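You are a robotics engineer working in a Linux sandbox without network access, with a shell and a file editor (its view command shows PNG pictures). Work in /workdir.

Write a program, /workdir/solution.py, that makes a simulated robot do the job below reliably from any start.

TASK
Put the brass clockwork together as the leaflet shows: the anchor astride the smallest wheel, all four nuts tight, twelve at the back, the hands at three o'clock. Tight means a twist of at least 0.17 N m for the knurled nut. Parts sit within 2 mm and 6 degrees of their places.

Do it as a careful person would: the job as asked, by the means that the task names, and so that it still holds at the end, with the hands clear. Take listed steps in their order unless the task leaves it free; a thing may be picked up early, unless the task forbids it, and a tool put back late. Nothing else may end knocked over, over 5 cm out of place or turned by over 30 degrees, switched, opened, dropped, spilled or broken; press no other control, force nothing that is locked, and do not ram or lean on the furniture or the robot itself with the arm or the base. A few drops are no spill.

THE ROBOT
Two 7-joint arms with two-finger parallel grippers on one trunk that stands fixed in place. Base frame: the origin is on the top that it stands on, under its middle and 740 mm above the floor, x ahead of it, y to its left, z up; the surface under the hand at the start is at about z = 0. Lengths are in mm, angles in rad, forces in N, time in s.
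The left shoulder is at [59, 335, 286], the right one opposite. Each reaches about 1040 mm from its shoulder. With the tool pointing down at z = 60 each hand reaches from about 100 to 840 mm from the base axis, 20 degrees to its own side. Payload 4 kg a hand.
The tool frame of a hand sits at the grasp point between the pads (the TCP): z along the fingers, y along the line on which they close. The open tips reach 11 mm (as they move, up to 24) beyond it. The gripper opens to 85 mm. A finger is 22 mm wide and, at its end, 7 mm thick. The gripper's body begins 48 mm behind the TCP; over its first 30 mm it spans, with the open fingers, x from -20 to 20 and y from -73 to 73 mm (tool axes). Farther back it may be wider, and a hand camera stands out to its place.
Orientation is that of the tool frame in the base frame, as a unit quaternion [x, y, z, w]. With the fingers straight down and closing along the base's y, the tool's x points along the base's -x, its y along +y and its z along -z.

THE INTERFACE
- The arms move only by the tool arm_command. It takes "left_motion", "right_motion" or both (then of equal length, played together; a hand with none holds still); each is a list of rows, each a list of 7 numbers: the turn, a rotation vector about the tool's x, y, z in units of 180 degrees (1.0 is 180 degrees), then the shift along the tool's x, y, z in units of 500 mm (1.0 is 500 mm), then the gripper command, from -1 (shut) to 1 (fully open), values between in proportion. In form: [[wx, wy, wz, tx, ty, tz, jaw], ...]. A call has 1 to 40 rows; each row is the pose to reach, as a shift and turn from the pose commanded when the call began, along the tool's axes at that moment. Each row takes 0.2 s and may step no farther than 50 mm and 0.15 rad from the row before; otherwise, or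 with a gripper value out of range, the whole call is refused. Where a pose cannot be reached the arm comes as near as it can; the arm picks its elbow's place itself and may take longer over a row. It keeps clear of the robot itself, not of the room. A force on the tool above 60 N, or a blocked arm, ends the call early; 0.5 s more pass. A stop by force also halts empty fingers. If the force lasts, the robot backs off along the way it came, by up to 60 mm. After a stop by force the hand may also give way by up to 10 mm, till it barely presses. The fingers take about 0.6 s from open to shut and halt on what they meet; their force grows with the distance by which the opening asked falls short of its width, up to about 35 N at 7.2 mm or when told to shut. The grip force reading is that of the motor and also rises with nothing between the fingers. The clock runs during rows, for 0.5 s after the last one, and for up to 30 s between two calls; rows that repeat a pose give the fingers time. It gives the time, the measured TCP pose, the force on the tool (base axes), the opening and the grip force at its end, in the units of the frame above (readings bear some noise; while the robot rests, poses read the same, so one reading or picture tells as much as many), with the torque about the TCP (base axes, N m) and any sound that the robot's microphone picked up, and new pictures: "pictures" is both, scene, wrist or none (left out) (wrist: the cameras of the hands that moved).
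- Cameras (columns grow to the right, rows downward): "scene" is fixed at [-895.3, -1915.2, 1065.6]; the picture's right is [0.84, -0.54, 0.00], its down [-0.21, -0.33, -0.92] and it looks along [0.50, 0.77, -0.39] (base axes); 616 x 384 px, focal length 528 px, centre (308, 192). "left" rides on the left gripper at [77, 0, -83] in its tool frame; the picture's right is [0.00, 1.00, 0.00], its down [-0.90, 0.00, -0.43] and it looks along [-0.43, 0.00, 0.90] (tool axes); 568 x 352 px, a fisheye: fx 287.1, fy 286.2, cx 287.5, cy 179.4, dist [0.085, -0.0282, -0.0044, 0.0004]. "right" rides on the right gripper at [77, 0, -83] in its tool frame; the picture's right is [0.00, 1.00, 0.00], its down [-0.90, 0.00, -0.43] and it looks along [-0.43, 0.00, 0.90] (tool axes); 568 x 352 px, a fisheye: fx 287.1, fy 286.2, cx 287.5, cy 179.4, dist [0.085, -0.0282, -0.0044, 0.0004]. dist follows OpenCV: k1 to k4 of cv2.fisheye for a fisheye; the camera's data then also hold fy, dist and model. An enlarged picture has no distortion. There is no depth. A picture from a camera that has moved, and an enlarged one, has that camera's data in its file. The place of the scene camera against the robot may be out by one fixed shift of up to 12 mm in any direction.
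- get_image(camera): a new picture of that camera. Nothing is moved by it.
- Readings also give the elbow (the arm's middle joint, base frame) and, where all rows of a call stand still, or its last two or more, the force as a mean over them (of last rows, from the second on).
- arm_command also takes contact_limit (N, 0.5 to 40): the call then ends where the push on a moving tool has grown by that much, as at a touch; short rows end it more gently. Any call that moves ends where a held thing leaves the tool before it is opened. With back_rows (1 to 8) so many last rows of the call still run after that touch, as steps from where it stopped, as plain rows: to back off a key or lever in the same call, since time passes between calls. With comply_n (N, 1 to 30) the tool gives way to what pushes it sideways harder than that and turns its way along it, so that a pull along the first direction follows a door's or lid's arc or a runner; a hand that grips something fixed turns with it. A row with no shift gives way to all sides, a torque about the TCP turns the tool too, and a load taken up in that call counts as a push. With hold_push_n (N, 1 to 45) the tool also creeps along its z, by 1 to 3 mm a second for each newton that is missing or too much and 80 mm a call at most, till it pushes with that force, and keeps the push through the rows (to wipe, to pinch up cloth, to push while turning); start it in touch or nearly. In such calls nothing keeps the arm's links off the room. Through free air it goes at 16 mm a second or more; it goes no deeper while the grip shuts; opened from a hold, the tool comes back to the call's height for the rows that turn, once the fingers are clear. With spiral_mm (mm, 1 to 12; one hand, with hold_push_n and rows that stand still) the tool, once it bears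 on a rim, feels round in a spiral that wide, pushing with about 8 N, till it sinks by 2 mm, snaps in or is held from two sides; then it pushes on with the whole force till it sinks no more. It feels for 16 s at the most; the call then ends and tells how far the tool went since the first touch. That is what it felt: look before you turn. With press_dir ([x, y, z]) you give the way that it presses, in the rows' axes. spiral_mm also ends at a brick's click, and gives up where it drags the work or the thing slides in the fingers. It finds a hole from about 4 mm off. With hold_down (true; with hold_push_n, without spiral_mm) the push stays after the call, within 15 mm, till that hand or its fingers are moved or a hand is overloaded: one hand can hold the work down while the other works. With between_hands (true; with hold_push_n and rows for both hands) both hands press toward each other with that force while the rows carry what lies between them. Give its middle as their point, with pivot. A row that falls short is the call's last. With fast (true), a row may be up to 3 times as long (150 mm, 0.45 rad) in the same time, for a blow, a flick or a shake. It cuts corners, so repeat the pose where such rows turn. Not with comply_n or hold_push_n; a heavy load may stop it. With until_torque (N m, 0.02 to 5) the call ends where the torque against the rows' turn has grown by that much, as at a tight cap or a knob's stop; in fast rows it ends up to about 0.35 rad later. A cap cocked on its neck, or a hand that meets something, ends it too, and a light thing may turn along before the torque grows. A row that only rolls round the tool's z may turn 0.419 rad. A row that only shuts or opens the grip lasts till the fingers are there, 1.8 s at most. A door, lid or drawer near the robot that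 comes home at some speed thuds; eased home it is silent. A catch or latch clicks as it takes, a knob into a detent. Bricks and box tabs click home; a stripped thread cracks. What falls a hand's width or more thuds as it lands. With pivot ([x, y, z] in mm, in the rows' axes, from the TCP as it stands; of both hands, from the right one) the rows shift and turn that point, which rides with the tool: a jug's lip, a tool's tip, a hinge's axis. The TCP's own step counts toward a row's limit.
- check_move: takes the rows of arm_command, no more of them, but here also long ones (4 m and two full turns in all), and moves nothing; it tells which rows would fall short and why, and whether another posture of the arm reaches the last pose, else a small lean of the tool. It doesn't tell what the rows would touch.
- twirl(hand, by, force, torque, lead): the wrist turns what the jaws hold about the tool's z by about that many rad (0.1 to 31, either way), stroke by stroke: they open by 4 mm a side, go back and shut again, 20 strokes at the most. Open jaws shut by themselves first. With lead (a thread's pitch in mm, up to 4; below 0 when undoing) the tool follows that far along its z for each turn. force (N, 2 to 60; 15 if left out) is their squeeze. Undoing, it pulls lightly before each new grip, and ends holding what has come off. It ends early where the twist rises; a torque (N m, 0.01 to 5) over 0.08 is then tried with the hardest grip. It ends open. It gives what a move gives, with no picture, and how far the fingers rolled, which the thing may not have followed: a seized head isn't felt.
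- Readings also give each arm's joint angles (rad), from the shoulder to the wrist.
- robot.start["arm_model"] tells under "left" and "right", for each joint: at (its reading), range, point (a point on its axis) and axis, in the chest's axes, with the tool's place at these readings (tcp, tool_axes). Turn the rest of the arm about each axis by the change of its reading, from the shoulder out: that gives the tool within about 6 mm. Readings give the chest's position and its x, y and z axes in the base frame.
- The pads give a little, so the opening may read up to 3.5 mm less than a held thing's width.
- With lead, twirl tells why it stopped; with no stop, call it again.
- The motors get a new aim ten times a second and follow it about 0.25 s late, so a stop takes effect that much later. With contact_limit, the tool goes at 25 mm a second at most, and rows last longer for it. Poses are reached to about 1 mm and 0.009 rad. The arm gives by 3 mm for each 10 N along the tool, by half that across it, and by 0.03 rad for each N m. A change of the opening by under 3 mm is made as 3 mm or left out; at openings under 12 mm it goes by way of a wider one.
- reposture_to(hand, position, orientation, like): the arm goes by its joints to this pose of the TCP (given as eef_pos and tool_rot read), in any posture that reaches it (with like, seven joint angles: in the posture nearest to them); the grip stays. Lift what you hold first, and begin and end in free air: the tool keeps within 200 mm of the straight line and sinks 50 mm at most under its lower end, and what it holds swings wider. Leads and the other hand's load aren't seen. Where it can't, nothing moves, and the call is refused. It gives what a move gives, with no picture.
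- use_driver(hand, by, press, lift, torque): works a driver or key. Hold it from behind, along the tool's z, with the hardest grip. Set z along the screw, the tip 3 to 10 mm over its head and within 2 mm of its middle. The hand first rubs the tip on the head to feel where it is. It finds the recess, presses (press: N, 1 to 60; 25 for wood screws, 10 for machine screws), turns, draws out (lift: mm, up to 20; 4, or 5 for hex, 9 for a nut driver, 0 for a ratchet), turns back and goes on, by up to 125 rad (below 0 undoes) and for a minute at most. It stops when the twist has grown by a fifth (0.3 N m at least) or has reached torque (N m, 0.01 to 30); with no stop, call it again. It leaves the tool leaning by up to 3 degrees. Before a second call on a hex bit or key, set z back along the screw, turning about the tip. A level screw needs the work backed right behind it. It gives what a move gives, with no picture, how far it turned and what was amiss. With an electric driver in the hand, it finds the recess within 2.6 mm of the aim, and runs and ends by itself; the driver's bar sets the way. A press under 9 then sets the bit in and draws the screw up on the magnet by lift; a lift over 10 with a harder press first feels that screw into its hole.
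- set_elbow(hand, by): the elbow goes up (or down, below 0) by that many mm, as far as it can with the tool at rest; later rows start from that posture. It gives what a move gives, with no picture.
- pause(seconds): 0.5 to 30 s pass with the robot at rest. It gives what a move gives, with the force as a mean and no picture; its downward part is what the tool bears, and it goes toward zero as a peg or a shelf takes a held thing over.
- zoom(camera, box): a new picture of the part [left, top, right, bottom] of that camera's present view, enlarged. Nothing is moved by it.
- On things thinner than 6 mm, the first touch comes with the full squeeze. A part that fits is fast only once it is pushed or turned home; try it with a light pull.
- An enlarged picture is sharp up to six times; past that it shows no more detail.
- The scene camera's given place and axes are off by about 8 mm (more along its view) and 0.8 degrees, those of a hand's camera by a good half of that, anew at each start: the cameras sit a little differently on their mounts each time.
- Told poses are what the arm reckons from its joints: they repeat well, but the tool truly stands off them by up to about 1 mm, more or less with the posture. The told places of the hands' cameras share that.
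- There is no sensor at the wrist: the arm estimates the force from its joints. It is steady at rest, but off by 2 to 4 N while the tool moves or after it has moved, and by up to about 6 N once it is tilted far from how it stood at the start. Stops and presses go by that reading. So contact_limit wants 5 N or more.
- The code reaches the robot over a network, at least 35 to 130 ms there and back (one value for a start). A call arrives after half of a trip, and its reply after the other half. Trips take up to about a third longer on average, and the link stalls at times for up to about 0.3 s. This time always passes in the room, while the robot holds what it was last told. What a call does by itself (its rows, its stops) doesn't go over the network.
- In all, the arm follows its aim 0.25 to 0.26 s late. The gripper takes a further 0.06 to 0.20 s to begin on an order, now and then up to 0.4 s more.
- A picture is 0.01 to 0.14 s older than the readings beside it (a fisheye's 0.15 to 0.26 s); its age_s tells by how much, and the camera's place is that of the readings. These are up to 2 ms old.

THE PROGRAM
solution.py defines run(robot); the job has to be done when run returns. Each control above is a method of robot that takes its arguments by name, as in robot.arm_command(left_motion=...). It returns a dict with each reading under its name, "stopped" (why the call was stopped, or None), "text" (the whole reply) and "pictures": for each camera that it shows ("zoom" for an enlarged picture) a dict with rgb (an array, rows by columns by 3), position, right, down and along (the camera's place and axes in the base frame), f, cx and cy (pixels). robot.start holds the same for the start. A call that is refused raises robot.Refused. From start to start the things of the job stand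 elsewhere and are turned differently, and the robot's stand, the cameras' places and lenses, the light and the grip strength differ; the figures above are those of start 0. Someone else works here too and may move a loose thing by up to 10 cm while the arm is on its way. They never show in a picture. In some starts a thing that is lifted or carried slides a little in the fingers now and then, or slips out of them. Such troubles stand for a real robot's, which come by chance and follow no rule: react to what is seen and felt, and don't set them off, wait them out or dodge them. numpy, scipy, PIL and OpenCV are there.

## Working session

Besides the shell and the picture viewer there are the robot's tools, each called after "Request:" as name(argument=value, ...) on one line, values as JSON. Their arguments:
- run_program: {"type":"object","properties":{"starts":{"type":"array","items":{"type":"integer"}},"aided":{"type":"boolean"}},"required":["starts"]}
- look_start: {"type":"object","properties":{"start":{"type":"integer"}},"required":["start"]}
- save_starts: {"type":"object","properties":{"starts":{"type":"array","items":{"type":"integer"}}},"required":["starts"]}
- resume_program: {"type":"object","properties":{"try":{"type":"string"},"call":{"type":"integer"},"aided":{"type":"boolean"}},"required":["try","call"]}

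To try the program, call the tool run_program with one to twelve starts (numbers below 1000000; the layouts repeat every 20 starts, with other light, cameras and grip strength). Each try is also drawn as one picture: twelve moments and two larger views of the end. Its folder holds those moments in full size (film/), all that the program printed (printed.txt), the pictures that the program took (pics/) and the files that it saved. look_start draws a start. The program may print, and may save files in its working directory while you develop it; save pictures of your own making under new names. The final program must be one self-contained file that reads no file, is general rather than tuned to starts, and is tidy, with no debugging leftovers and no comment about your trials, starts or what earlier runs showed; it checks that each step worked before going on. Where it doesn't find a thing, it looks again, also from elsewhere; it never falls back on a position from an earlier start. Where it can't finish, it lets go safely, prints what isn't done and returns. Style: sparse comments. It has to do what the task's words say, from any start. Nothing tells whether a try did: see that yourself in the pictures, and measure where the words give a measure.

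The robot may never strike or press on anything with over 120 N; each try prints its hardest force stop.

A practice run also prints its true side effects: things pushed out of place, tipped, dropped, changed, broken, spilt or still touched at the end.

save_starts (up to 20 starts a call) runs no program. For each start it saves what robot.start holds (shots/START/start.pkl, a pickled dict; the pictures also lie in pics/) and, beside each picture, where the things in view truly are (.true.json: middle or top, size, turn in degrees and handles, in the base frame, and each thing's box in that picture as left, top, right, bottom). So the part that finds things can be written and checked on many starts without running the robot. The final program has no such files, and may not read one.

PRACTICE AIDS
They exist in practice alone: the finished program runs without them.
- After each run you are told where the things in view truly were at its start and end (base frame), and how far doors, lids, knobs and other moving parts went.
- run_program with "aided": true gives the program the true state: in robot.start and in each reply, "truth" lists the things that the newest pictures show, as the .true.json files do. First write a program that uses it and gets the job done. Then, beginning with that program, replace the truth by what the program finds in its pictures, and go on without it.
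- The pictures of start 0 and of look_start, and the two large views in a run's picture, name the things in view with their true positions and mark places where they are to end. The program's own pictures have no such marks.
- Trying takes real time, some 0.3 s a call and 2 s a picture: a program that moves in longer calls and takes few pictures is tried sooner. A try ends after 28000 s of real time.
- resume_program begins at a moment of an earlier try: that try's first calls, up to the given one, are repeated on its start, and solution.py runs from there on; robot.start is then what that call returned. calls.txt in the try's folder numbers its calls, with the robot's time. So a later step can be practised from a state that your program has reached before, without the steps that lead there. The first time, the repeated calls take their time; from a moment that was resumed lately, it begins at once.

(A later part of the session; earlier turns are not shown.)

Request:
run_program(starts=[62,66,67,68,71,72,74,76,65,70,73,77])

```text
start 62: the program ran to its end; ended at 181 s after 74 calls; force stops 0; side effects: none; picture: runs/023_start62/film.png
truly, at the start (base frame, mm): movement block middle [324.0, -85.0, 46.0], turned 87.0 degrees; great wheel middle [418.0, 91.0, 30.0], turned 60.0 degrees; centre wheel middle [389.0, 280.0, 23.0], turned 19.0 degrees; third wheel middle [260.0, 88.0, 33.0], turned -90.0 degrees; escape wheel middle [117.0, 38.0, 25.0], turned -129.0 degrees; anchor middle [320.0, 256.0, 33.0], turned 28.0 degrees; pillar middle [66.0, -98.0, 26.0], turned -17.0 degrees; pillar middle [170.0, -476.0, 26.0], turned 71.0 degrees; pillar middle [243.0, -428.0, 26.0], turned 14.0 degrees; pillar middle [104.0, -158.0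, 26.0], turned 12.0 degrees; front plate middle [385.0, -456.0, 24.0], turned -83.0 degrees; clock face middle [511.0, -123.0, 7.0], turned -1.0 degrees; hour hand middle [510.0, 7.0, 5.0], turned -177.0 degrees; minute hand middle [501.0, 105.0, 5.0], turned -178.0 degrees; knurled nut middle [221.0, -252.0, 6.0], turned -68.0 degrees; knurled nut middle [299.0, -293.0, 6.0], turned 77.0 degrees
truly, at the end (base frame, mm): movement block middle [323.0, -85.0, 46.0], turned -91.0 degrees; great wheel middle [418.0, 91.0, 30.0], turned 60.0 degrees; centre wheel middle [389.0, 280.0, 23.0], turned 19.0 degrees; third wheel middle [260.0, 88.0, 33.0], turned -90.0 degrees; escape wheel middle [117.0, 38.0, 25.0], turned -129.0 degrees; anchor middle [320.0, 256.0, 33.0], turned 28.0 degrees; pillar middle [66.0, -98.0, 26.0], turned -17.0 degrees; pillar middle [170.0, -476.0, 26.0], turned 71.0 degrees; pillar middle [243.0, -428.0, 26.0], turned 14.0 degrees; pillar middle [104.0, -158.0, 26.0], turned 12.0 degrees; front plate middle [385.0, -456.0, 24.0], turned -83.0 degrees; clock face middle [511.0, -123.0, 7.0], turned -1.0 degrees; hour hand middle [510.0, 7.0, 5.0], turned -177.0 degrees; minute hand middle [501.0, 105.0, 5.0], turned -178.0 degrees; knurled nut middle [221.0, -252.0, 6.0], turned -68.0 degrees; knurled nut middle [299.0, -293.0, 6.0], turned 77.0 degrees
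ALL DONE

start 66: the program ran to its end; ended at 221 s after 72 calls; force stops 0; side effects: clockwork leaflet is still touched; picture: runs/023_start66/film.png
truly, at the start (base frame, mm): movement block middle [538.0, 178.0, 46.0], turned -3.0 degrees; great wheel middle [721.0, -42.0, 33.0], turned 137.0 degrees; centre wheel middle [865.0, -39.0, 33.0], turned 109.0 degrees; third wheel middle [718.0, 66.0, 33.0], turned -11.0 degrees; escape wheel middle [717.0, 228.0, 25.0], turned 57.0 degrees; anchor middle [798.0, 197.0, 25.0], turned 170.0 degrees; pillar middle [163.0, -5.0, 26.0], turned 12.0 degrees; pillar middle [217.0, 22.0, 26.0], turned 76.0 degrees; pillar middle [248.0, -186.0, 26.0], turned -161.0 degrees; pillar middle [542.0, 24.0, 26.0], turned -96.0 degrees; front plate middle [340.0, -51.0, 27.0], turned -177.0 degrees; clock face middle [563.0, -144.0, 7.0], turned 177.0 degrees; hour hand middle [693.0, -152.0, 5.0], turned -144.0 degrees; minute hand middle [863.0, -125.0, 5.0], turned -114.0 degrees; knurled nut middle [479.0, 12.0, 6.0], turned 177.0 degrees; knurled nut middle [383.0, 125.0, 6.0], turned 177.0 degrees
truly, at the end (base frame, mm): movement block middle [538.0, 177.0, 46.0], turned 180.0 degrees; great wheel middle [721.0, -42.0, 33.0], turned 137.0 degrees; centre wheel middle [865.0, -39.0, 33.0], turned 109.0 degrees; third wheel middle [718.0, 66.0, 33.0], turned -11.0 degrees; escape wheel middle [717.0, 228.0, 25.0], turned 57.0 degrees; anchor middle [798.0, 197.0, 25.0], turned 170.0 degrees; pillar middle [163.0, -5.0, 26.0], turned 12.0 degrees; pillar middle [217.0, 22.0, 26.0], turned 76.0 degrees; pillar middle [248.0, -186.0, 26.0], turned -161.0 degrees; pillar middle [542.0,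 24.0, 26.0], turned -96.0 degrees; front plate middle [340.0, -51.0, 27.0], turned -177.0 degrees; clock face middle [563.0, -144.0, 7.0], turned 177.0 degrees; hour hand middle [693.0, -152.0, 5.0], turned -144.0 degrees; knurled nut middle [479.0, 12.0, 6.0], turned 177.0 degrees; knurled nut middle [383.0, 125.0, 6.0], turned 177.0 degrees; knurled nut middle [401.0, 251.0, 6.0], turned 87.0 degrees
ALL DONE

start 67: the program ran to its end; ended at 255 s after 104 calls; force stops 0; side effects: none; picture: runs/023_start67/film.png
truly, at the start (base frame, mm): movement block middle [165.0, 87.0, 46.0], turned -178.0 degrees; great wheel middle [289.0, 307.0, 33.0], turned -60.0 degrees; centre wheel middle [312.0, 518.0, 25.0], turned 116.0 degrees; third wheel middle [149.0, 249.0, 33.0], turned 142.0 degrees; escape wheel middle [193.0, 353.0, 33.0], turned -104.0 degrees; anchor middle [187.0, 481.0, 11.0], turned 28.0 degrees; pillar middle [180.0, -113.0, 26.0], turned 126.0 degrees; pillar middle [196.0, -50.0, 26.0], turned 168.0 degrees; pillar middle [238.0, -352.0, 26.0], turned -136.0 degrees; pillar middle [465.0, 58.0, 26.0], turned 165.0 degrees; front plate middle [372.0, -224.0, 25.0], turned -64.0 degrees; clock face middle [368.0, 113.0, 7.0], turned -80.0 degrees; hour hand middle [480.0, 234.0, 5.0], turned -87.0 degrees; minute hand middle [447.0, 338.0, 5.0], turned -47.0 degrees; knurled nut middle [307.0, 13.0, 6.0], turned -83.0 degrees; knurled nut middle [238.0, -55.0, 6.0], turned -105.0 degrees
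truly, at the end (base frame, mm): movement block middle [179.0, 75.0, 46.0], turned -90.0 degrees; great wheel middle [289.0, 307.0, 33.0], turned -60.0 degrees; centre wheel middle [312.0, 518.0, 25.0], turned 116.0 degrees; third wheel middle [149.0, 249.0, 33.0], turned 142.0 degrees; escape wheel middle [193.0, 353.0, 33.0], turned -104.0 degrees; anchor middle [187.0, 481.0, 11.0], turned 28.0 degrees; pillar middle [180.0, -113.0, 26.0], turned 126.0 degrees; pillar middle [196.0, -50.0, 26.0], turned 168.0 degrees; pillar middle [238.0, -352.0, 26.0], turned -136.0 degrees; pillar middle [465.0, 58.0, 26.0], turned 165.0 degrees; front plate middle [372.0, -224.0, 25.0], turned -64.0 degrees; clock face middle [368.0, 113.0, 7.0], turned -80.0 degrees; hour hand middle [480.0, 234.0, 5.0], turned -87.0 degrees; minute hand middle [447.0, 338.0, 5.0], turned -47.0 degrees; knurled nut middle [307.0, 13.0, 6.0], turned -83.0 degrees; knurled nut middle [238.0, -55.0, 6.0], turned -105.0 degrees
ALL DONE

start 68: the program ran to its end; ended at 234 s after 90 calls; force stops 0; side effects: none; picture: runs/023_start68/film.png
truly, at the start (base frame, mm): movement block middle [264.0, 16.0, 46.0], turned 94.0 degrees; great wheel middle [442.0, 213.0, 25.0], turned 178.0 degrees; centre wheel middle [431.0, 364.0, 25.0], turned 113.0 degrees; third wheel middle [210.0, 182.0, 20.0], turned 149.0 degrees; escape wheel middle [260.0, 265.0, 33.0], turned -90.0 degrees; anchor middle [162.0, 348.0, 25.0], turned -17.0 degrees; pillar middle [461.0, -71.0, 26.0], turned 151.0 degrees; pillar middle [371.0, -123.0, 26.0], turned 63.0 degrees; pillar middle [422.0, -119.0, 26.0], turned -77.0 degrees; front plate middle [383.0, -259.0, 26.0], turned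 -10.0 degrees; clock face middle [461.0, 19.0, 7.0], turned -91.0 degrees; hour hand middle [472.0, 131.0, 5.0], turned 3.0 degrees; minute hand middle [513.0, 228.0, 5.0], turned 58.0 degrees; knurled nut middle [200.0, -174.0, 6.0], turned 101.0 degrees; knurled nut middle [255.0, -158.0, 6.0], turned -95.0 degrees; knurled nut middle [228.0, -229.0, 6.0], turned 85.0 degrees
truly, at the end (base frame, mm): movement block middle [263.0, 15.0, 46.0], turned -91.0 degrees; great wheel middle [442.0, 213.0, 25.0], turned 178.0 degrees; centre wheel middle [431.0, 364.0, 25.0], turned 113.0 degrees; third wheel middle [210.0, 182.0, 20.0], turned 149.0 degrees; escape wheel middle [260.0, 265.0, 33.0], turned -90.0 degrees; anchor middle [162.0, 348.0, 25.0], turned -17.0 degrees; pillar middle [461.0, -71.0, 26.0], turned 151.0 degrees; pillar middle [371.0, -123.0, 26.0], turned 63.0 degrees; pillar middle [51.0, -246.0, 26.0], turned 91.0 degrees; pillar middle [422.0, -119.0, 26.0], turned -77.0 degrees; front plate middle [383.0, -259.0, 26.0], turned -10.0 degrees; clock face middle [461.0, 19.0, 7.0], turned -91.0 degrees; hour hand middle [472.0, 131.0, 5.0], turned 3.0 degrees; minute hand middle [513.0, 228.0, 5.0], turned 58.0 degrees; knurled nut middle [200.0, -174.0, 6.0], turned 101.0 degrees; knurled nut middle [255.0, -158.0, 6.0], turned -95.0 degrees
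ALL DONE

start 71: the program ran to its end; ended at 362 s after 161 calls; force stops 0; side effects: none; picture: runs/023_start71/film.png
truly, at the start (base frame, mm): movement block middle [261.0, -4.0, 46.0], turned 175.0 degrees; great wheel middle [367.0, 180.0, 33.0], turned 55.0 degrees; centre wheel middle [361.0, 416.0, 25.0], turned 166.0 degrees; third wheel middle [271.0, 162.0, 33.0], turned -97.0 degrees; escape wheel middle [222.0, 245.0, 33.0], turned -83.0 degrees; anchor middle [136.0, 408.0, 25.0], turned -59.0 degrees; pillar middle [455.0, -117.0, 26.0], turned -92.0 degrees; pillar middle [156.0, -293.0, 26.0], turned 7.0 degrees; pillar middle [56.0, -115.0, 26.0], turned -149.0 degrees; pillar middle [212.0, -332.0, 26.0], turned -147.0 degrees; front plate middle [426.0, -282.0, 27.0], turned 111.0 degrees; clock face middle [471.0, -18.0, 7.0], turned -82.0 degrees; hour hand middle [500.0, 151.0, 5.0], turned -93.0 degrees; minute hand middle [533.0, 205.0, 5.0], turned 96.0 degrees; knurled nut middle [257.0, -142.0, 6.0], turned 140.0 degrees; knurled nut middle [194.0, -148.0, 6.0], turned -95.0 degrees
truly, at the end (base frame, mm): movement block middle [266.0, -29.0, 51.0], turned -143.0 degrees; great wheel middle [367.0, 180.0, 33.0], turned 55.0 degrees; centre wheel middle [361.0, 416.0, 25.0], turned 166.0 degrees; third wheel middle [271.0, 162.0, 33.0], turned -97.0 degrees; escape wheel middle [222.0, 245.0, 33.0], turned -83.0 degrees; anchor middle [136.0, 408.0, 25.0], turned -59.0 degrees; pillar middle [455.0, -117.0, 26.0], turned -92.0 degrees; pillar middle [156.0, -293.0, 26.0], turned 7.0 degrees; pillar middle [56.0, -115.0, 26.0], turned -149.0 degrees; pillar middle [212.0, -332.0, 26.0], turned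 -147.0 degrees; front plate middle [426.0, -282.0, 27.0], turned 111.0 degrees; clock face middle [471.0, -18.0, 7.0], turned -82.0 degrees; hour hand middle [500.0, 151.0, 5.0], turned -93.0 degrees; minute hand middle [533.0, 205.0, 5.0], turned 96.0 degrees; knurled nut middle [268.0, -154.0, 7.0], turned 139.0 degrees; knurled nut middle [194.0, -149.0, 6.0], turned -96.0 degrees
ALL DONE

start 72: the program ran to its end; ended at 481 s after 143 calls; force stops 0; side effects: none; picture: runs/023_start72/film.png
truly, at the start (base frame, mm): movement block middle [540.0, 179.0, 46.0], turned 117.0 degrees; great wheel middle [681.0, -71.0, 29.0], turned 76.0 degrees; centre wheel middle [881.0, -18.0, 33.0], turned -30.0 degrees; third wheel middle [728.0, 47.0, 33.0], turned 73.0 degrees; escape wheel middle [771.0, 247.0, 25.0], turned 153.0 degrees; anchor middle [921.0, 154.0, 25.0], turned -169.0 degrees; pillar middle [177.0, -20.0, 26.0], turned 77.0 degrees; pillar middle [268.0, 244.0, 26.0], turned -154.0 degrees; pillar middle [352.0, 234.0, 26.0], turned 105.0 degrees; pillar middle [217.0, 37.0, 26.0], turned 107.0 degrees; front plate middle [376.0, -66.0, 27.0], turned 170.0 degrees; clock face middle [557.0, -130.0, 7.0], turned 178.0 degrees; hour hand middle [657.0, -163.0, 5.0], turned -172.0 degrees; minute hand middle [814.0, -135.0, 5.0], turned -123.0 degrees; knurled nut middle [342.0, 73.0, 6.0], turned 14.0 degrees; knurled nut middle [349.0, 154.0, 6.0], turned -61.0 degrees
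truly, at the end (base frame, mm): movement block middle [540.0, 179.0, 46.0], turned 117.0 degrees; great wheel middle [681.0, -71.0, 29.0], turned 76.0 degrees; centre wheel middle [881.0, -18.0, 33.0], turned -30.0 degrees; third wheel middle [728.0, 47.0, 33.0], turned 73.0 degrees; escape wheel middle [771.0, 247.0, 25.0], turned 153.0 degrees; anchor middle [921.0, 154.0, 25.0], turned -169.0 degrees; pillar middle [177.0, -20.0, 26.0], turned 77.0 degrees; pillar middle [268.0, 244.0, 26.0], turned -154.0 degrees; pillar middle [352.0, 234.0, 26.0], turned 105.0 degrees; pillar middle [217.0, 37.0, 26.0], turned 107.0 degrees; front plate middle [376.0, -66.0, 27.0], turned 170.0 degrees; clock face middle [557.0, -130.0, 7.0], turned 178.0 degrees; hour hand middle [657.0, -163.0, 5.0], turned -172.0 degrees; minute hand middle [814.0, -135.0, 5.0], turned -123.0 degrees; knurled nut middle [342.0, 73.0, 6.0], turned 14.0 degrees; knurled nut middle [349.0, 154.0, 6.0], turned -61.0 degrees
 line 2000, in persist
    raise Setback('too many setbacks')
<run_path>.Setback: too many setbacks

start 74: the program ran to its end; ended at 206 s after 79 calls; force stops 0; side effects: none; picture: runs/023_start74/film.png
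truly, at the start (base frame, mm): movement block middle [290.0, -1.0, 46.0], turned 173.0 degrees; great wheel middle [491.0, 231.0, 25.0], turned -63.0 degrees; centre wheel middle [323.0, 310.0, 33.0], turned -95.0 degrees; third wheel middle [294.0, 163.0, 33.0], turned 172.0 degrees; escape wheel middle [163.0, 311.0, 16.0], turned -64.0 degrees; anchor middle [330.0, 465.0, 25.0], turned 12.0 degrees; pillar middle [434.0, -103.0, 26.0], turned 88.0 degrees; pillar middle [117.0, -280.0, 26.0], turned 97.0 degrees; pillar middle [216.0, -257.0, 26.0], turned -104.0 degrees; pillar middle [137.0, -338.0, 26.0], turned -85.0 degrees; front plate middle [433.0, -268.0, 26.0], turned 96.0 degrees; clock face middle [499.0, 7.0, 7.0], turned -91.0 degrees; hour hand middle [439.0, 140.0, 5.0], turned 112.0 degrees; minute hand middle [466.0, 195.0, 5.0], turned -78.0 degrees; knurled nut middle [275.0, -154.0, 6.0], turned 124.0 degrees; knurled nut middle [301.0, -259.0, 6.0], turned -123.0 degrees
truly, at the end (base frame, mm): movement block middle [291.0, -1.0, 46.0], turned -98.0 degrees; great wheel middle [491.0, 231.0, 25.0], turned -63.0 degrees; centre wheel middle [323.0, 310.0, 33.0], turned -95.0 degrees; third wheel middle [294.0, 163.0, 33.0], turned 172.0 degrees; escape wheel middle [163.0, 311.0, 16.0], turned -64.0 degrees; anchor middle [330.0, 465.0, 25.0], turned 12.0 degrees; pillar middle [434.0, -103.0, 26.0], turned 88.0 degrees; pillar middle [117.0, -280.0, 26.0], turned 97.0 degrees; pillar middle [216.0, -257.0, 26.0], turned -104.0 degrees; pillar middle [137.0, -338.0, 26.0], turned -85.0 degrees; front plate middle [433.0, -268.0, 26.0], turned 96.0 degrees; clock face middle [499.0, 7.0, 7.0], turned -91.0 degrees; hour hand middle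 [439.0, 140.0, 5.0], turned 112.0 degrees; minute hand middle [466.0, 195.0, 5.0], turned -78.0 degrees; knurled nut middle [275.0, -154.0, 6.0], turned 124.0 degrees; knurled nut middle [301.0, -259.0, 6.0], turned -123.0 degrees
ALL DONE

start 76: the program ran to its end; ended at 426 s after 145 calls; force stops 0; side effects: none; picture: runs/023_start76/film.png
truly, at the start (base frame, mm): movement block middle [235.0, -300.0, 46.0], turned 172.0 degrees; great wheel middle [345.0, -67.0, 33.0], turned -86.0 degrees; centre wheel middle [326.0, 110.0, 25.0], turned -175.0 degrees; third wheel middle [248.0, -53.0, 33.0], turned -174.0 degrees; escape wheel middle [103.0, -108.0, 25.0], turned 0.0 degrees; anchor middle [209.0, 69.0, 33.0], turned -55.0 degrees; pillar middle [89.0, -504.0, 26.0], turned -148.0 degrees; pillar middle [240.0, -529.0, 26.0], turned -161.0 degrees; pillar middle [324.0, -658.0, 26.0], turned -62.0 degrees; pillar middle [60.0, -614.0, 26.0], turned -11.0 degrees; front plate middle [460.0, -556.0, 26.0], turned 100.0 degrees; clock face middle [463.0, -277.0, 7.0], turned -104.0 degrees; hour hand middle [486.0, -139.0, 5.0], turned -13.0 degrees; minute hand middle [469.0, -81.0, 5.0], turned -85.0 degrees; knurled nut middle [401.0, -423.0, 6.0], turned -56.0 degrees; knurled nut middle [278.0, -458.0, 6.0], turned -102.0 degrees
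truly, at the end (base frame, mm): movement block middle [236.0, -296.0, 46.0], turned 172.0 degrees; great wheel middle [345.0, -67.0, 33.0], turned -86.0 degrees; centre wheel middle [326.0, 110.0, 25.0], turned -175.0 degrees; third wheel middle [248.0, -53.0, 33.0], turned -174.0 degrees; escape wheel middle [103.0, -108.0, 25.0], turned 0.0 degrees; anchor middle [209.0, 69.0, 33.0], turned -55.0 degrees; pillar middle [89.0, -504.0, 26.0], turned -148.0 degrees; pillar middle [240.0, -529.0, 26.0], turned -161.0 degrees; pillar middle [324.0, -658.0, 26.0], turned -62.0 degrees; pillar middle [60.0, -614.0, 26.0], turned -11.0 degrees; front plate middle [460.0, -556.0, 26.0], turned 100.0 degrees; clock face middle [463.0, -277.0, 7.0], turned -104.0 degrees; hour hand middle [486.0, -139.0, 5.0], turned -13.0 degrees; minute hand middle [469.0, -81.0, 5.0], turned -85.0 degrees; knurled nut middle [401.0, -423.0, 6.0], turned -56.0 degrees; knurled nut middle [278.0, -458.0, 6.0], turned -102.0 degrees
ALL DONE

start 65: the program ran to its end; ended at 192 s after 69 calls; force stops 0; side effects: none; picture: runs/023_start65/film.png
truly, at the start (base frame, mm): movement block middle [306.0, 14.0, 46.0], turned -90.0 degrees; great wheel middle [413.0, 206.0, 33.0], turned -166.0 degrees; centre wheel middle [347.0, 380.0, 33.0], turned 130.0 degrees; third wheel middle [131.0, 112.0, 25.0], turned 98.0 degrees; escape wheel middle [105.0, 218.0, 25.0], turned -138.0 degrees; anchor middle [250.0, 368.0, 33.0], turned -129.0 degrees; pillar middle [127.0, 40.0, 26.0], turned -48.0 degrees; pillar middle [499.0, -94.0, 26.0], turned 118.0 degrees; pillar middle [399.0, -114.0, 26.0], turned 114.0 degrees; pillar middle [231.0, -217.0, 26.0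], turned 12.0 degrees; front plate middle [435.0, -238.0, 27.0], turned -93.0 degrees; clock face middle [498.0, 0.0, 7.0], turned -92.0 degrees; hour hand middle [507.0, 113.0, 5.0], turned 91.0 degrees; minute hand middle [533.0, 223.0, 5.0], turned 177.0 degrees; knurled nut middle [135.0, -76.0, 6.0], turned 61.0 degrees; knurled nut middle [160.0, -177.0, 6.0], turned 38.0 degrees
truly, at the end (base frame, mm): movement block middle [306.0, 14.0, 46.0], turned -90.0 degrees; great wheel middle [413.0, 206.0, 33.0], turned -166.0 degrees; centre wheel middle [347.0, 380.0, 33.0], turned 130.0 degrees; third wheel middle [131.0, 112.0, 25.0], turned 98.0 degrees; escape wheel middle [105.0, 218.0, 25.0], turned -138.0 degrees; anchor middle [250.0, 368.0, 33.0], turned -129.0 degrees; pillar middle [127.0, 40.0, 26.0], turned -48.0 degrees; pillar middle [499.0, -94.0, 26.0], turned 118.0 degrees; pillar middle [399.0, -114.0, 26.0], turned 114.0 degrees; pillar middle [231.0, -217.0, 26.0], turned 12.0 degrees; front plate middle [435.0, -238.0, 27.0], turned -93.0 degrees; clock face middle [498.0, 0.0, 7.0], turned -92.0 degrees; hour hand middle [507.0, 113.0, 5.0], turned 91.0 degrees; minute hand middle [533.0, 223.0, 5.0], turned 177.0 degrees; knurled nut middle [160.0, -177.0, 6.0], turned 38.0 degrees; knurled nut middle [178.0, -294.0, 6.0], turned -118.0 degrees
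ALL DONE

start 70: the program ran to its end; ended at 182 s after 68 calls; force stops 0; side effects: none; picture: runs/023_start70/film.png
truly, at the start (base frame, mm): movement block middle [299.0, 12.0, 46.0], turned -82.0 degrees; great wheel middle [470.0, 187.0, 25.0], turned 61.0 degrees; centre wheel middle [426.0, 422.0, 25.0], turned -2.0 degrees; third wheel middle [307.0, 190.0, 33.0], turned 93.0 degrees; escape wheel middle [387.0, 299.0, 33.0], turned 158.0 degrees; anchor middle [241.0, 423.0, 25.0], turned -97.0 degrees; pillar middle [105.0, -184.0, 26.0], turned 24.0 degrees; pillar middle [257.0, -320.0, 26.0], turned -108.0 degrees; pillar middle [177.0, -324.0, 26.0], turned -35.0 degrees; pillar middle [184.0, -234.0, 26.0], turned 69.0 degrees; front plate middle [456.0, -246.0, 27.0], turned 178.0 degrees; clock face middle [500.0, 42.0, 7.0], turned 100.0 degrees; hour hand middle [456.0, 214.0, 5.0], turned -74.0 degrees; minute hand middle [469.0, 294.0, 5.0], turned 51.0 degrees; knurled nut middle [171.0, -124.0, 6.0], turned -8.0 degrees; knurled nut middle [263.0, -129.0, 6.0], turned -130.0 degrees
truly, at the end (base frame, mm): movement block middle [299.0, 12.0, 46.0], turned -82.0 degrees; great wheel middle [470.0, 187.0, 25.0], turned 61.0 degrees; centre wheel middle [426.0, 422.0, 25.0], turned -2.0 degrees; third wheel middle [307.0, 190.0, 33.0], turned 93.0 degrees; escape wheel middle [387.0, 299.0, 33.0], turned 158.0 degrees; anchor middle [241.0, 423.0, 25.0], turned -97.0 degrees; pillar middle [105.0, -184.0, 26.0], turned 24.0 degrees; pillar middle [257.0, -320.0, 26.0], turned -108.0 degrees; pillar middle [177.0, -324.0, 26.0], turned -35.0 degrees; pillar middle [184.0, -234.0, 26.0], turned 69.0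 degrees; front plate middle [456.0, -246.0, 27.0], turned 178.0 degrees; clock face middle [500.0, 42.0, 7.0], turned 100.0 degrees; hour hand middle [456.0, 214.0, 5.0], turned -74.0 degrees; minute hand middle [469.0, 294.0, 5.0], turned 51.0 degrees; knurled nut middle [171.0, -124.0, 6.0], turned -8.0 degrees; knurled nut middle [263.0, -129.0, 6.0], turned -130.0 degrees
ALL DONE

start 73: the program ran to its end; ended at 180 s after 67 calls; force stops 0; side effects: none; picture: runs/023_start73/film.png
truly, at the start (base frame, mm): movement block middle [311.0, 82.0, 46.0], turned -91.0 degrees; great wheel middle [403.0, 306.0, 33.0], turned -98.0 degrees; centre wheel middle [432.0, 484.0, 25.0], turned -115.0 degrees; third wheel middle [291.0, 298.0, 33.0], turned -34.0 degrees; escape wheel middle [152.0, 286.0, 25.0], turned -71.0 degrees; anchor middle [163.0, 423.0, 25.0], turned 95.0 degrees; pillar middle [149.0, 216.0, 26.0], turned 171.0 degrees; pillar middle [297.0, -120.0, 26.0], turned 170.0 degrees; pillar middle [106.0, -229.0, 26.0], turned 155.0 degrees; pillar middle [251.0, -182.0, 26.0], turned -177.0 degrees; front plate middle [446.0, -119.0, 27.0], turned -92.0 degrees; clock face middle [497.0, 111.0, 7.0], turned -80.0 degrees; hour hand middle [454.0, 219.0, 5.0], turned -53.0 degrees; minute hand middle [509.0, 374.0, 5.0], turned -117.0 degrees; knurled nut middle [171.0, -59.0, 6.0], turned -10.0 degrees; knurled nut middle [329.0, -73.0, 6.0], turned -9.0 degrees
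truly, at the end (base frame, mm): movement block middle [311.0, 82.0, 46.0], turned -91.0 degrees; great wheel middle [403.0, 306.0, 33.0], turned -98.0 degrees; centre wheel middle [432.0, 484.0, 25.0], turned -115.0 degrees; third wheel middle [291.0, 298.0, 33.0], turned -34.0 degrees; escape wheel middle [152.0, 286.0, 25.0], turned -71.0 degrees; anchor middle [163.0, 423.0, 25.0], turned 95.0 degrees; pillar middle [149.0, 216.0, 26.0], turned 171.0 degrees; pillar middle [297.0, -120.0, 26.0], turned 170.0 degrees; pillar middle [106.0, -229.0, 26.0], turned 155.0 degrees; pillar middle [251.0, -182.0, 26.0], turned -177.0 degrees; front plate middle [446.0, -119.0, 27.0], turned -92.0 degrees; clock face middle [497.0, 111.0, 7.0], turned -80.0 degrees; hour hand middle [454.0, 219.0, 5.0], turned -53.0 degrees; minute hand middle [509.0, 374.0, 5.0], turned -117.0 degrees; knurled nut middle [171.0, -59.0, 6.0], turned -10.0 degrees; knurled nut middle [329.0, -73.0, 6.0], turned -9.0 degrees
ALL DONE

start 77: the program ran to its end; ended at 206 s after 61 calls; force stops 0; side effects: none; picture: runs/023_start77/film.png
truly, at the start (base frame, mm): movement block middle [550.0, 30.0, 46.0], turned 180.0 degrees; great wheel middle [729.0, -98.0, 25.0], turned -84.0 degrees; centre wheel middle [831.0, -219.0, 25.0], turned 27.0 degrees; third wheel middle [742.0, 59.0, 33.0], turned 86.0 degrees; escape wheel middle [836.0, 99.0, 33.0], turned 62.0 degrees; anchor middle [850.0, 194.0, 33.0], turned -65.0 degrees; pillar middle [353.0, 323.0, 26.0], turned 78.0 degrees; pillar middle [236.0, 91.0, 26.0], turned 82.0 degrees; pillar middle [516.0, 164.0, 26.0], turned -136.0 degrees; pillar middle [295.0, 177.0, 26.0], turned 44.0 degrees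; front plate middle [319.0, -104.0, 27.0], turned 106.0 degrees; clock face middle [540.0, -150.0, 7.0], turned -176.0 degrees; hour hand middle [646.0, -134.0, 5.0], turned -63.0 degrees; minute hand middle [760.0, -186.0, 5.0], turned -172.0 degrees; knurled nut middle [533.0, 236.0, 6.0], turned 72.0 degrees; knurled nut middle [430.0, 207.0, 6.0], turned -139.0 degrees
truly, at the end (base frame, mm): movement block middle [550.0, 30.0, 46.0], turned 180.0 degrees; great wheel middle [729.0, -98.0, 25.0], turned -84.0 degrees; centre wheel middle [831.0, -219.0, 25.0], turned 27.0 degrees; third wheel middle [742.0, 59.0, 33.0], turned 86.0 degrees; escape wheel middle [836.0, 99.0, 33.0], turned 62.0 degrees; anchor middle [850.0, 194.0, 33.0], turned -65.0 degrees; pillar middle [353.0, 323.0, 26.0], turned 78.0 degrees; pillar middle [236.0, 91.0, 26.0], turned 82.0 degrees; pillar middle [516.0, 164.0, 26.0], turned -136.0 degrees; pillar middle [295.0, 177.0, 26.0], turned 44.0 degrees; front plate middle [319.0, -104.0, 27.0], turned 106.0 degrees; clock face middle [540.0, -150.0, 7.0], turned -176.0 degrees; hour hand middle [646.0, -134.0, 5.0], turned -63.0 degrees; minute hand middle [760.0, -186.0, 5.0], turned -172.0 degrees; knurled nut middle [533.0, 236.0, 6.0], turned 72.0 degrees; knurled nut middle [430.0, 207.0, 6.0], turned -139.0 degrees
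ALL DONE
```

```bash
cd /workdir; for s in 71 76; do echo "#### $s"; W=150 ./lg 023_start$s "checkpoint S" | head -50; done
```

```text
#### 71
 158.0   237 == checkpoint S after call 66
 164.0   243 block: share 0.87 moved [-0.43 -0.03 -0.    0.25  1.47  1.33]
 164.0   251 turn: right pins 3 lift 40 [0.   0.   0.   0.   0.   1.65]
 178.6   262 block: share 0.90 moved [ 0.63  0.05  0.9  -3.6   0.43 -1.34]
 185.5   267 gripped 49.6 26.5 [-0.7, 0.2, 0.5] [ 0.19 -0.22 -0.42 -0.   -0.01  0.01]
 191.7   271 Setback: the block left the fingers
 203.4   283 block: share 0.90 moved [ -3.45  -4.2    0.    -2.18   0.16 126.96]
 203.4   290 turn: right pins 3 lift 40 [0.   0.   0.   0.   0.   1.52]
 218.7   299 block: share 0.91 moved [-0.08 -0.14  0.52 -3.18  1.27 -1.35]
 225.5   303 gripped 49.6 27.1 [0.4, -1.2, 0.0] [-0.02 -0.   -0.39 -0.   -0.    0.  ]
 231.6   308 Setback: the block left the fingers
 243.2   316 block: share 0.88 moved [ -3.6   -4.57  -0.08  -0.32  -0.55 126.14]
 243.2   319 turn: right pins 3 lift 40 [0.   0.   0.   0.   0.   1.39]
 256.9   328 block: share 0.89 moved [ 0.42 -0.64  0.9  -2.01  0.97  0.38]
 263.8   332 gripped 49.6 26.9 [-0.5, -1.0, 0.1] [-0.49 -0.41 -0.5   0.    0.    0.  ]
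 269.6   336 Setback: the block left the fingers
 281.5   344 block: share 0.88 moved [ -4.82  -4.74   5.07 -37.7   23.64 131.74]
 281.5   346 turn: right pins 3 lift 20 [0.   0.   0.   0.   0.   1.25]
 295.5   354 block: share 0.89 moved [  1.39   0.57   4.7  -39.78  19.67  -0.05]
 303.8   359 gripped 49.6 26.9 [3.8, -0.2, 1.3] [-0.44 -0.32 -0.4   0.    0.01  0.  ]
 312.9   367 Setback: the block left the fingers
 324.1   376 block: share 0.06 moved [  0.2   -3.16  -4.34   0.6   -5.01 -34.24]
 327.0   379 Setback: the block was not where it had been
 329.7   382 block: share 0.90 moved [ 0.86 -0.69  0.24 -0.94 -0.29 -0.34]
 329.7   384 turn: right pins 3 lift 40 [-20.     0.     0.     0.     0.     1.05]
 343.1   394 block: share 0.90 moved [ 0.09 -0.04  0.98 -1.04  0.81 -1.77]
 350.0   398 gripped 49.6 27.1 [2.3, -3.1, -1.5] [-0.4  -0.47 -0.76 -0.   -0.    0.01]
 355.6   402 Setback: the block left the fingers
 355.6   402 == checkpoint 0 after call 158
#### 76
 233.0   350 == checkpoint S after call 66
 244.8   357 block: share 0.85 moved [ 1.72 -0.57 -3.3   0.55  1.48  1.99]
 244.8   362 turn: left pins 4 lift 11 [14.14 14.14  0.    0.    0.    1.71]
 257.5   370 block: share 0.89 moved [-0.15 -0.27 -1.74 -2.62  1.36 -0.27]
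 264.6   374 gripped 61.2 38.0 [0.0, 2.3, 0.9] [ 0.74 -0.51 -0.75  0.   -0.    0.  ]
 266.1   375    !! left the arm fell short | from [ -1.3  681.29  55.6   -1.5   -0.     0.  ] to [ -1.3  681.98  65.85  -1.5    0.     0.  ] got [ -1.
 270.1   378    !! left the arm fell short | from [ -1.3  680.91  55.7   -1.5    0.    -0.  ] to [ -1.3  680.91 119.7   -1.5    0.    -0.  ] got [ -1.
 270.1   378 Setback: the arm fell short
 273.0   381 block: share 0.90 moved [ 0.18 -1.61 -2.49  0.55  1.42  2.14]
 273.0   388 turn: left pins 4 lift 11 [14.14 14.14  0.    0.    0.    1.71]
 283.6   394 block: share 0.88 moved [-0.09  0.36 -1.82 -2.56  0.99 -1.99]
 290.6   398 gripped 61.6 37.5 [0.3, 4.8, 2.2] [ 0.2  -0.75 -0.15 -0.01  0.    0.  ]
 292.0   399    !! left the arm fell short | from [ -1.29 680.95  55.    -1.5    0.     0.01] to [ -1.29 681.73  65.85  -1.5    0.     0.  ] got [ -1.
 296.0   402    !! left the arm fell short | from [ -1.3  681.06  55.3   -1.5    0.    -0.  ] to [ -1.3  681.06 119.3   -1.5    0.    -0.  ] got [ -1.
 296.0   402 Setback: the arm fell short
 300.1   406 block: share 0.84 moved [-0.51 -0.76 -2.83  0.34 -1.05 -0.63]
 300.1   412 turn: left pins 4 lift 11 [20.    0.    0.    0.    0.    1.71]
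 311.3   419 block: share 0.87 moved [ 0.43 -0.22 -1.79 -2.82  1.47 -1.83]
 318.4   423 gripped 61.2 37.9 [-1.4, 1.8, 3.1] [ 0.45 -0.62  0.05 -0.01 -0.    0.01]
 319.8   425    !! left the arm fell short | from [ -1.3  680.98  54.8   -1.51   0.     0.01] to [ -1.3  681.7   65.85  -1.5    0.     0.  ] got [ -1.
 324.3   428    !! left the arm fell short | from [ -1.3 681.2  55.1  -1.5  -0.    0. ] to [ -1.3 681.2 119.1  -1.5  -0.    0. ] got [ -1.3  681.72 12
 324.3   428 Setback: the arm fell short
 328.3   431 block: share 0.87 moved [-0.73 -1.46 -2.22 -2.44  0.01  4.1 ]
 328.3   437 turn: left pins 4 lift 20 [28.28 28.28  0.    0.    0.    1.71]
 338.6   442 block: share 0.88 moved [ 0.26  0.22 -1.9  -2.22  1.14  0.78]
 345.6   446 gripped 61.2 37.6 [1.1, 1.6, 0.5] [ 0.72 -0.44  0.35  0.   -0.   -0.  ]
 347.0   447    !! left the arm fell short | from [ -1.3  681.29  54.5   -1.49  -0.     0.  ] to [ -1.3  681.9   74.85  -1.5    0.     0.  ] got [ -1.
 350.8   450    !! left the arm fell short | from [ -1.29 677.42  55.5   -1.5    0.     0.01] to [ -1.29 677.42 119.5   -1.5    0.     0.01] got [ -1.
 350.8   450 Setback: the arm fell short
 358.4   455 block: share 0.89 moved [ 0.   -2.07 -2.91 -0.04  2.86 -4.95]
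 358.4   460 turn: left pins 4 lift 11 [20.    0.    0.    0.    0.    1.71]
 372.4   469 block: share 0.85 moved [ 0.59 -0.09 -1.51 -3.14  1.92  1.09]
 379.4   474 gripped 61.6 37.7 [-2.1, 3.8, 2.5] [ 0.46 -0.89  0.05 -0.01  0.   -0.  ]
 380.8   475    !! left the arm fell short | from [ -1.29 678.2   54.8   -1.5    0.     0.01] to [ -1.29 679.19  65.85  -1.5    0.     0.  ] got [ -1.
 384.4   477    !! left the arm fell short | from [ -1.29 678.52  55.9   -1.49  -0.     0.  ] to [ -1.29 678.52 119.9   -1.49  -0.     0.  ] got [ -1.
 384.4   477 Setback: the arm fell short
 390.8   483 block: share 0.87 moved [-0.29 -0.88 -2.4   1.23 -0.22 -2.55]
 390.8   488 turn: left pins 4 lift 11 [14.14 14.14  0.    0.    0.    1.71]
 404.0   497 block: share 0.86 moved [ 0.39  0.01 -1.81 -2.81  1.79  1.15]
 411.1   501 gripped 61.2 38.0 [-0.2, 2.0, 2.9] [ 0.75 -0.35  0.15  0.   -0.01 -0.  ]
 412.5   502    !! left the arm fell short | from [ -1.29 678.33  54.7   -1.49  -0.01  -0.  ] to [ -1.29 678.88  65.85  -1.5    0.     0.  ] got [ -1.
 416.2   505    !! left the arm fell short | from [ -1.29 678.08  56.    -1.49   0.01   0.  ] to [ -1.29 678.08 120.    -1.49   0.01   0.  ] got [ -1.
 416.2   505 Setback: the arm fell short
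 416.2   505 == checkpoint 0 after call 141
```

```bash
cd /workdir && echo "### 72"; W=130 ./lg 023_start72 | head -36; echo "### 66"; W=220 ./lg 023_start66 "checkpoint S" | head -20
```

```text
### 72
  14.5    22 calibrate left share 0.82 [  -5.14    6.54    6.53    3.71   -8.59 1580.34]
  26.9    31 calibrate left share 0.84 [ 1.43  0.47  2.37 -2.2  -4.09 -4.77]
  34.5    38 calibrate left share 0.87 [-0.77 -1.23 -0.04 -0.91 -0.16 -1.36]
  38.0    43 calibrate left share 0.87 [ 0.34  0.08  1.33 -5.39  0.29 -0.55]
  41.9    47 calibrate left share 0.89 [-0.6   0.31 -1.56  0.5   5.55 -0.24]
  46.4    52 calibrate left share 0.85 [ 0.05 -0.    0.31 -2.07  4.4  -0.08]
  46.4    52 left [  2.16  -3.76   8.24  -4.78 -11.7   -3.89] 3.6229290666925724
  60.6    63 calibrate right share 0.89 [ 4.03  3.21 -0.44  3.43 -5.27  4.88]
  74.8    76 calibrate right share 0.79 [-0.69 -2.99 -1.83 -9.67 -0.26 -3.13]
  88.3    89 calibrate right share 0.88 [ 6.53  7.89  7.47  0.97 -2.25 -1.59]
  95.3    95 calibrate right share 0.87 [-0.12  0.45  0.9   5.29 -2.04  1.79]
 101.4   103 calibrate right share 0.79 [ 0.22 -1.35 -1.48 -3.87  1.08 -2.09]
 106.0   108 calibrate right share 0.78 [-0.07 -0.39 -0.08 -2.58 -0.69 -2.53]
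 106.0   109 Setback: the right camera did not see the block well enough
 114.7   122 calibrate left share 0.81 [-0.52 -0.44 -0.83  0.73  2.73 -1.48]
 125.0   132 calibrate left share 0.87 [ 2.77  1.01  3.47  0.58 -5.83 -1.42]
 131.8   139 calibrate left share 0.85 [-2.6  -1.27  0.27 -2.78  0.19 -0.49]
 135.4   144 calibrate left share 0.86 [-0.69  0.91  0.1  -4.27  1.74  0.48]
 140.7   150 calibrate left share 0.88 [-0.81 -0.19  0.25 -5.27  1.88  1.59]
 145.2   156 calibrate left share 0.83 [ 0.15  0.69 -0.37  0.5   3.71  0.23]
 145.2   156 left [  2.09  -3.82   8.17  -5.26 -11.11  -3.59] 3.0747366894950026
 156.8   167 calibrate right share 0.78 [ 2.19  3.59 -4.05  1.33  4.65 -0.04]
 163.6   174 calibrate right share 0.89 [ 1.85 -1.52 -0.57 -4.23 -6.03 -1.14]
 174.9   182 calibrate right share 0.85 [-5.61  3.02 -3.75 -2.97  7.81  2.25]
 181.2   189 calibrate right share 0.85 [ 1.49  0.27  1.11  0.66 -3.41  0.15]
 187.8   196 calibrate right share 0.88 [ 0.46  0.54 -0.47 -0.12  0.45  0.94]
 196.4   205 calibrate right share 0.78 [ 0.09 -1.58  0.05 -6.63 -0.23 -2.75]
 196.4   206 Setback: the right camera did not see the block well enough
 211.8   222 calibrate left share 0.86 [ 0.86  0.11 -0.96  1.65  2.99 -0.38]
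 216.2   226 calibrate left share 0.86 [-0.62  1.53  1.14  1.8   2.64 -1.58]
 219.8   231 calibrate left share 0.87 [-1.21  0.   -0.5  -0.26  4.27 -1.2 ]
 223.8   236 calibrate left share 0.83 [0.72 0.6  0.96 0.13 1.25 0.71]
 227.4   240 calibrate left share 0.88 [-0.46  0.71 -0.61  2.11 -0.59  0.94]
 232.8   246 calibrate left share 0.80 [-0.35 -0.01  0.49 -0.76  1.69  0.18]
 232.8   246 left [  2.2   -3.61   8.01  -3.99 -11.84  -3.39] 2.8303530685055445
 239.0   253 calibrate right share 0.78 [ 3.15  2.99 -4.38 -5.23 -1.34  2.64]
### 66
 170.2   287 == checkpoint S after call 50
 174.1   290 block: share 0.90 moved [-0.5  -0.91  0.08 -0.   -2.75  0.21]
 174.1   292 turn: left pins 4 lift 11 [ 0.   0.   0.  -0.  -0.  -3.1]
 180.4   296 block: share 0.88 moved [ 0.13 -0.05  1.53 -0.84 -2.38 -1.42]
 187.3   300 gripped 61.1 38.0 [-2.1, 1.0, -0.6] [ 0.04 -0.87 -0.84 -0.    0.   -0.  ]
 200.7   313 lowered True [ 0.11  0.09  1.54  0.01  0.   -0.  ] [0.5, -0.8, -7.4]
 210.1   320 block: share 0.89 moved [-0.13 -2.03  0.07 -1.3  -3.33  5.04]
 210.1   321 == checkpoint 0 after call 69
 221.3   330    !! right the arm fell short | from [  0.18 613.46 417.1    0.     0.    -0.25] to [ -0.22 292.12 224.06   0.     0.     0.  ] got [ -0.22 301.62 240.4   -0.    -0.02  -0.02] joints [-0.063, 0.052, 0.148, 
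```

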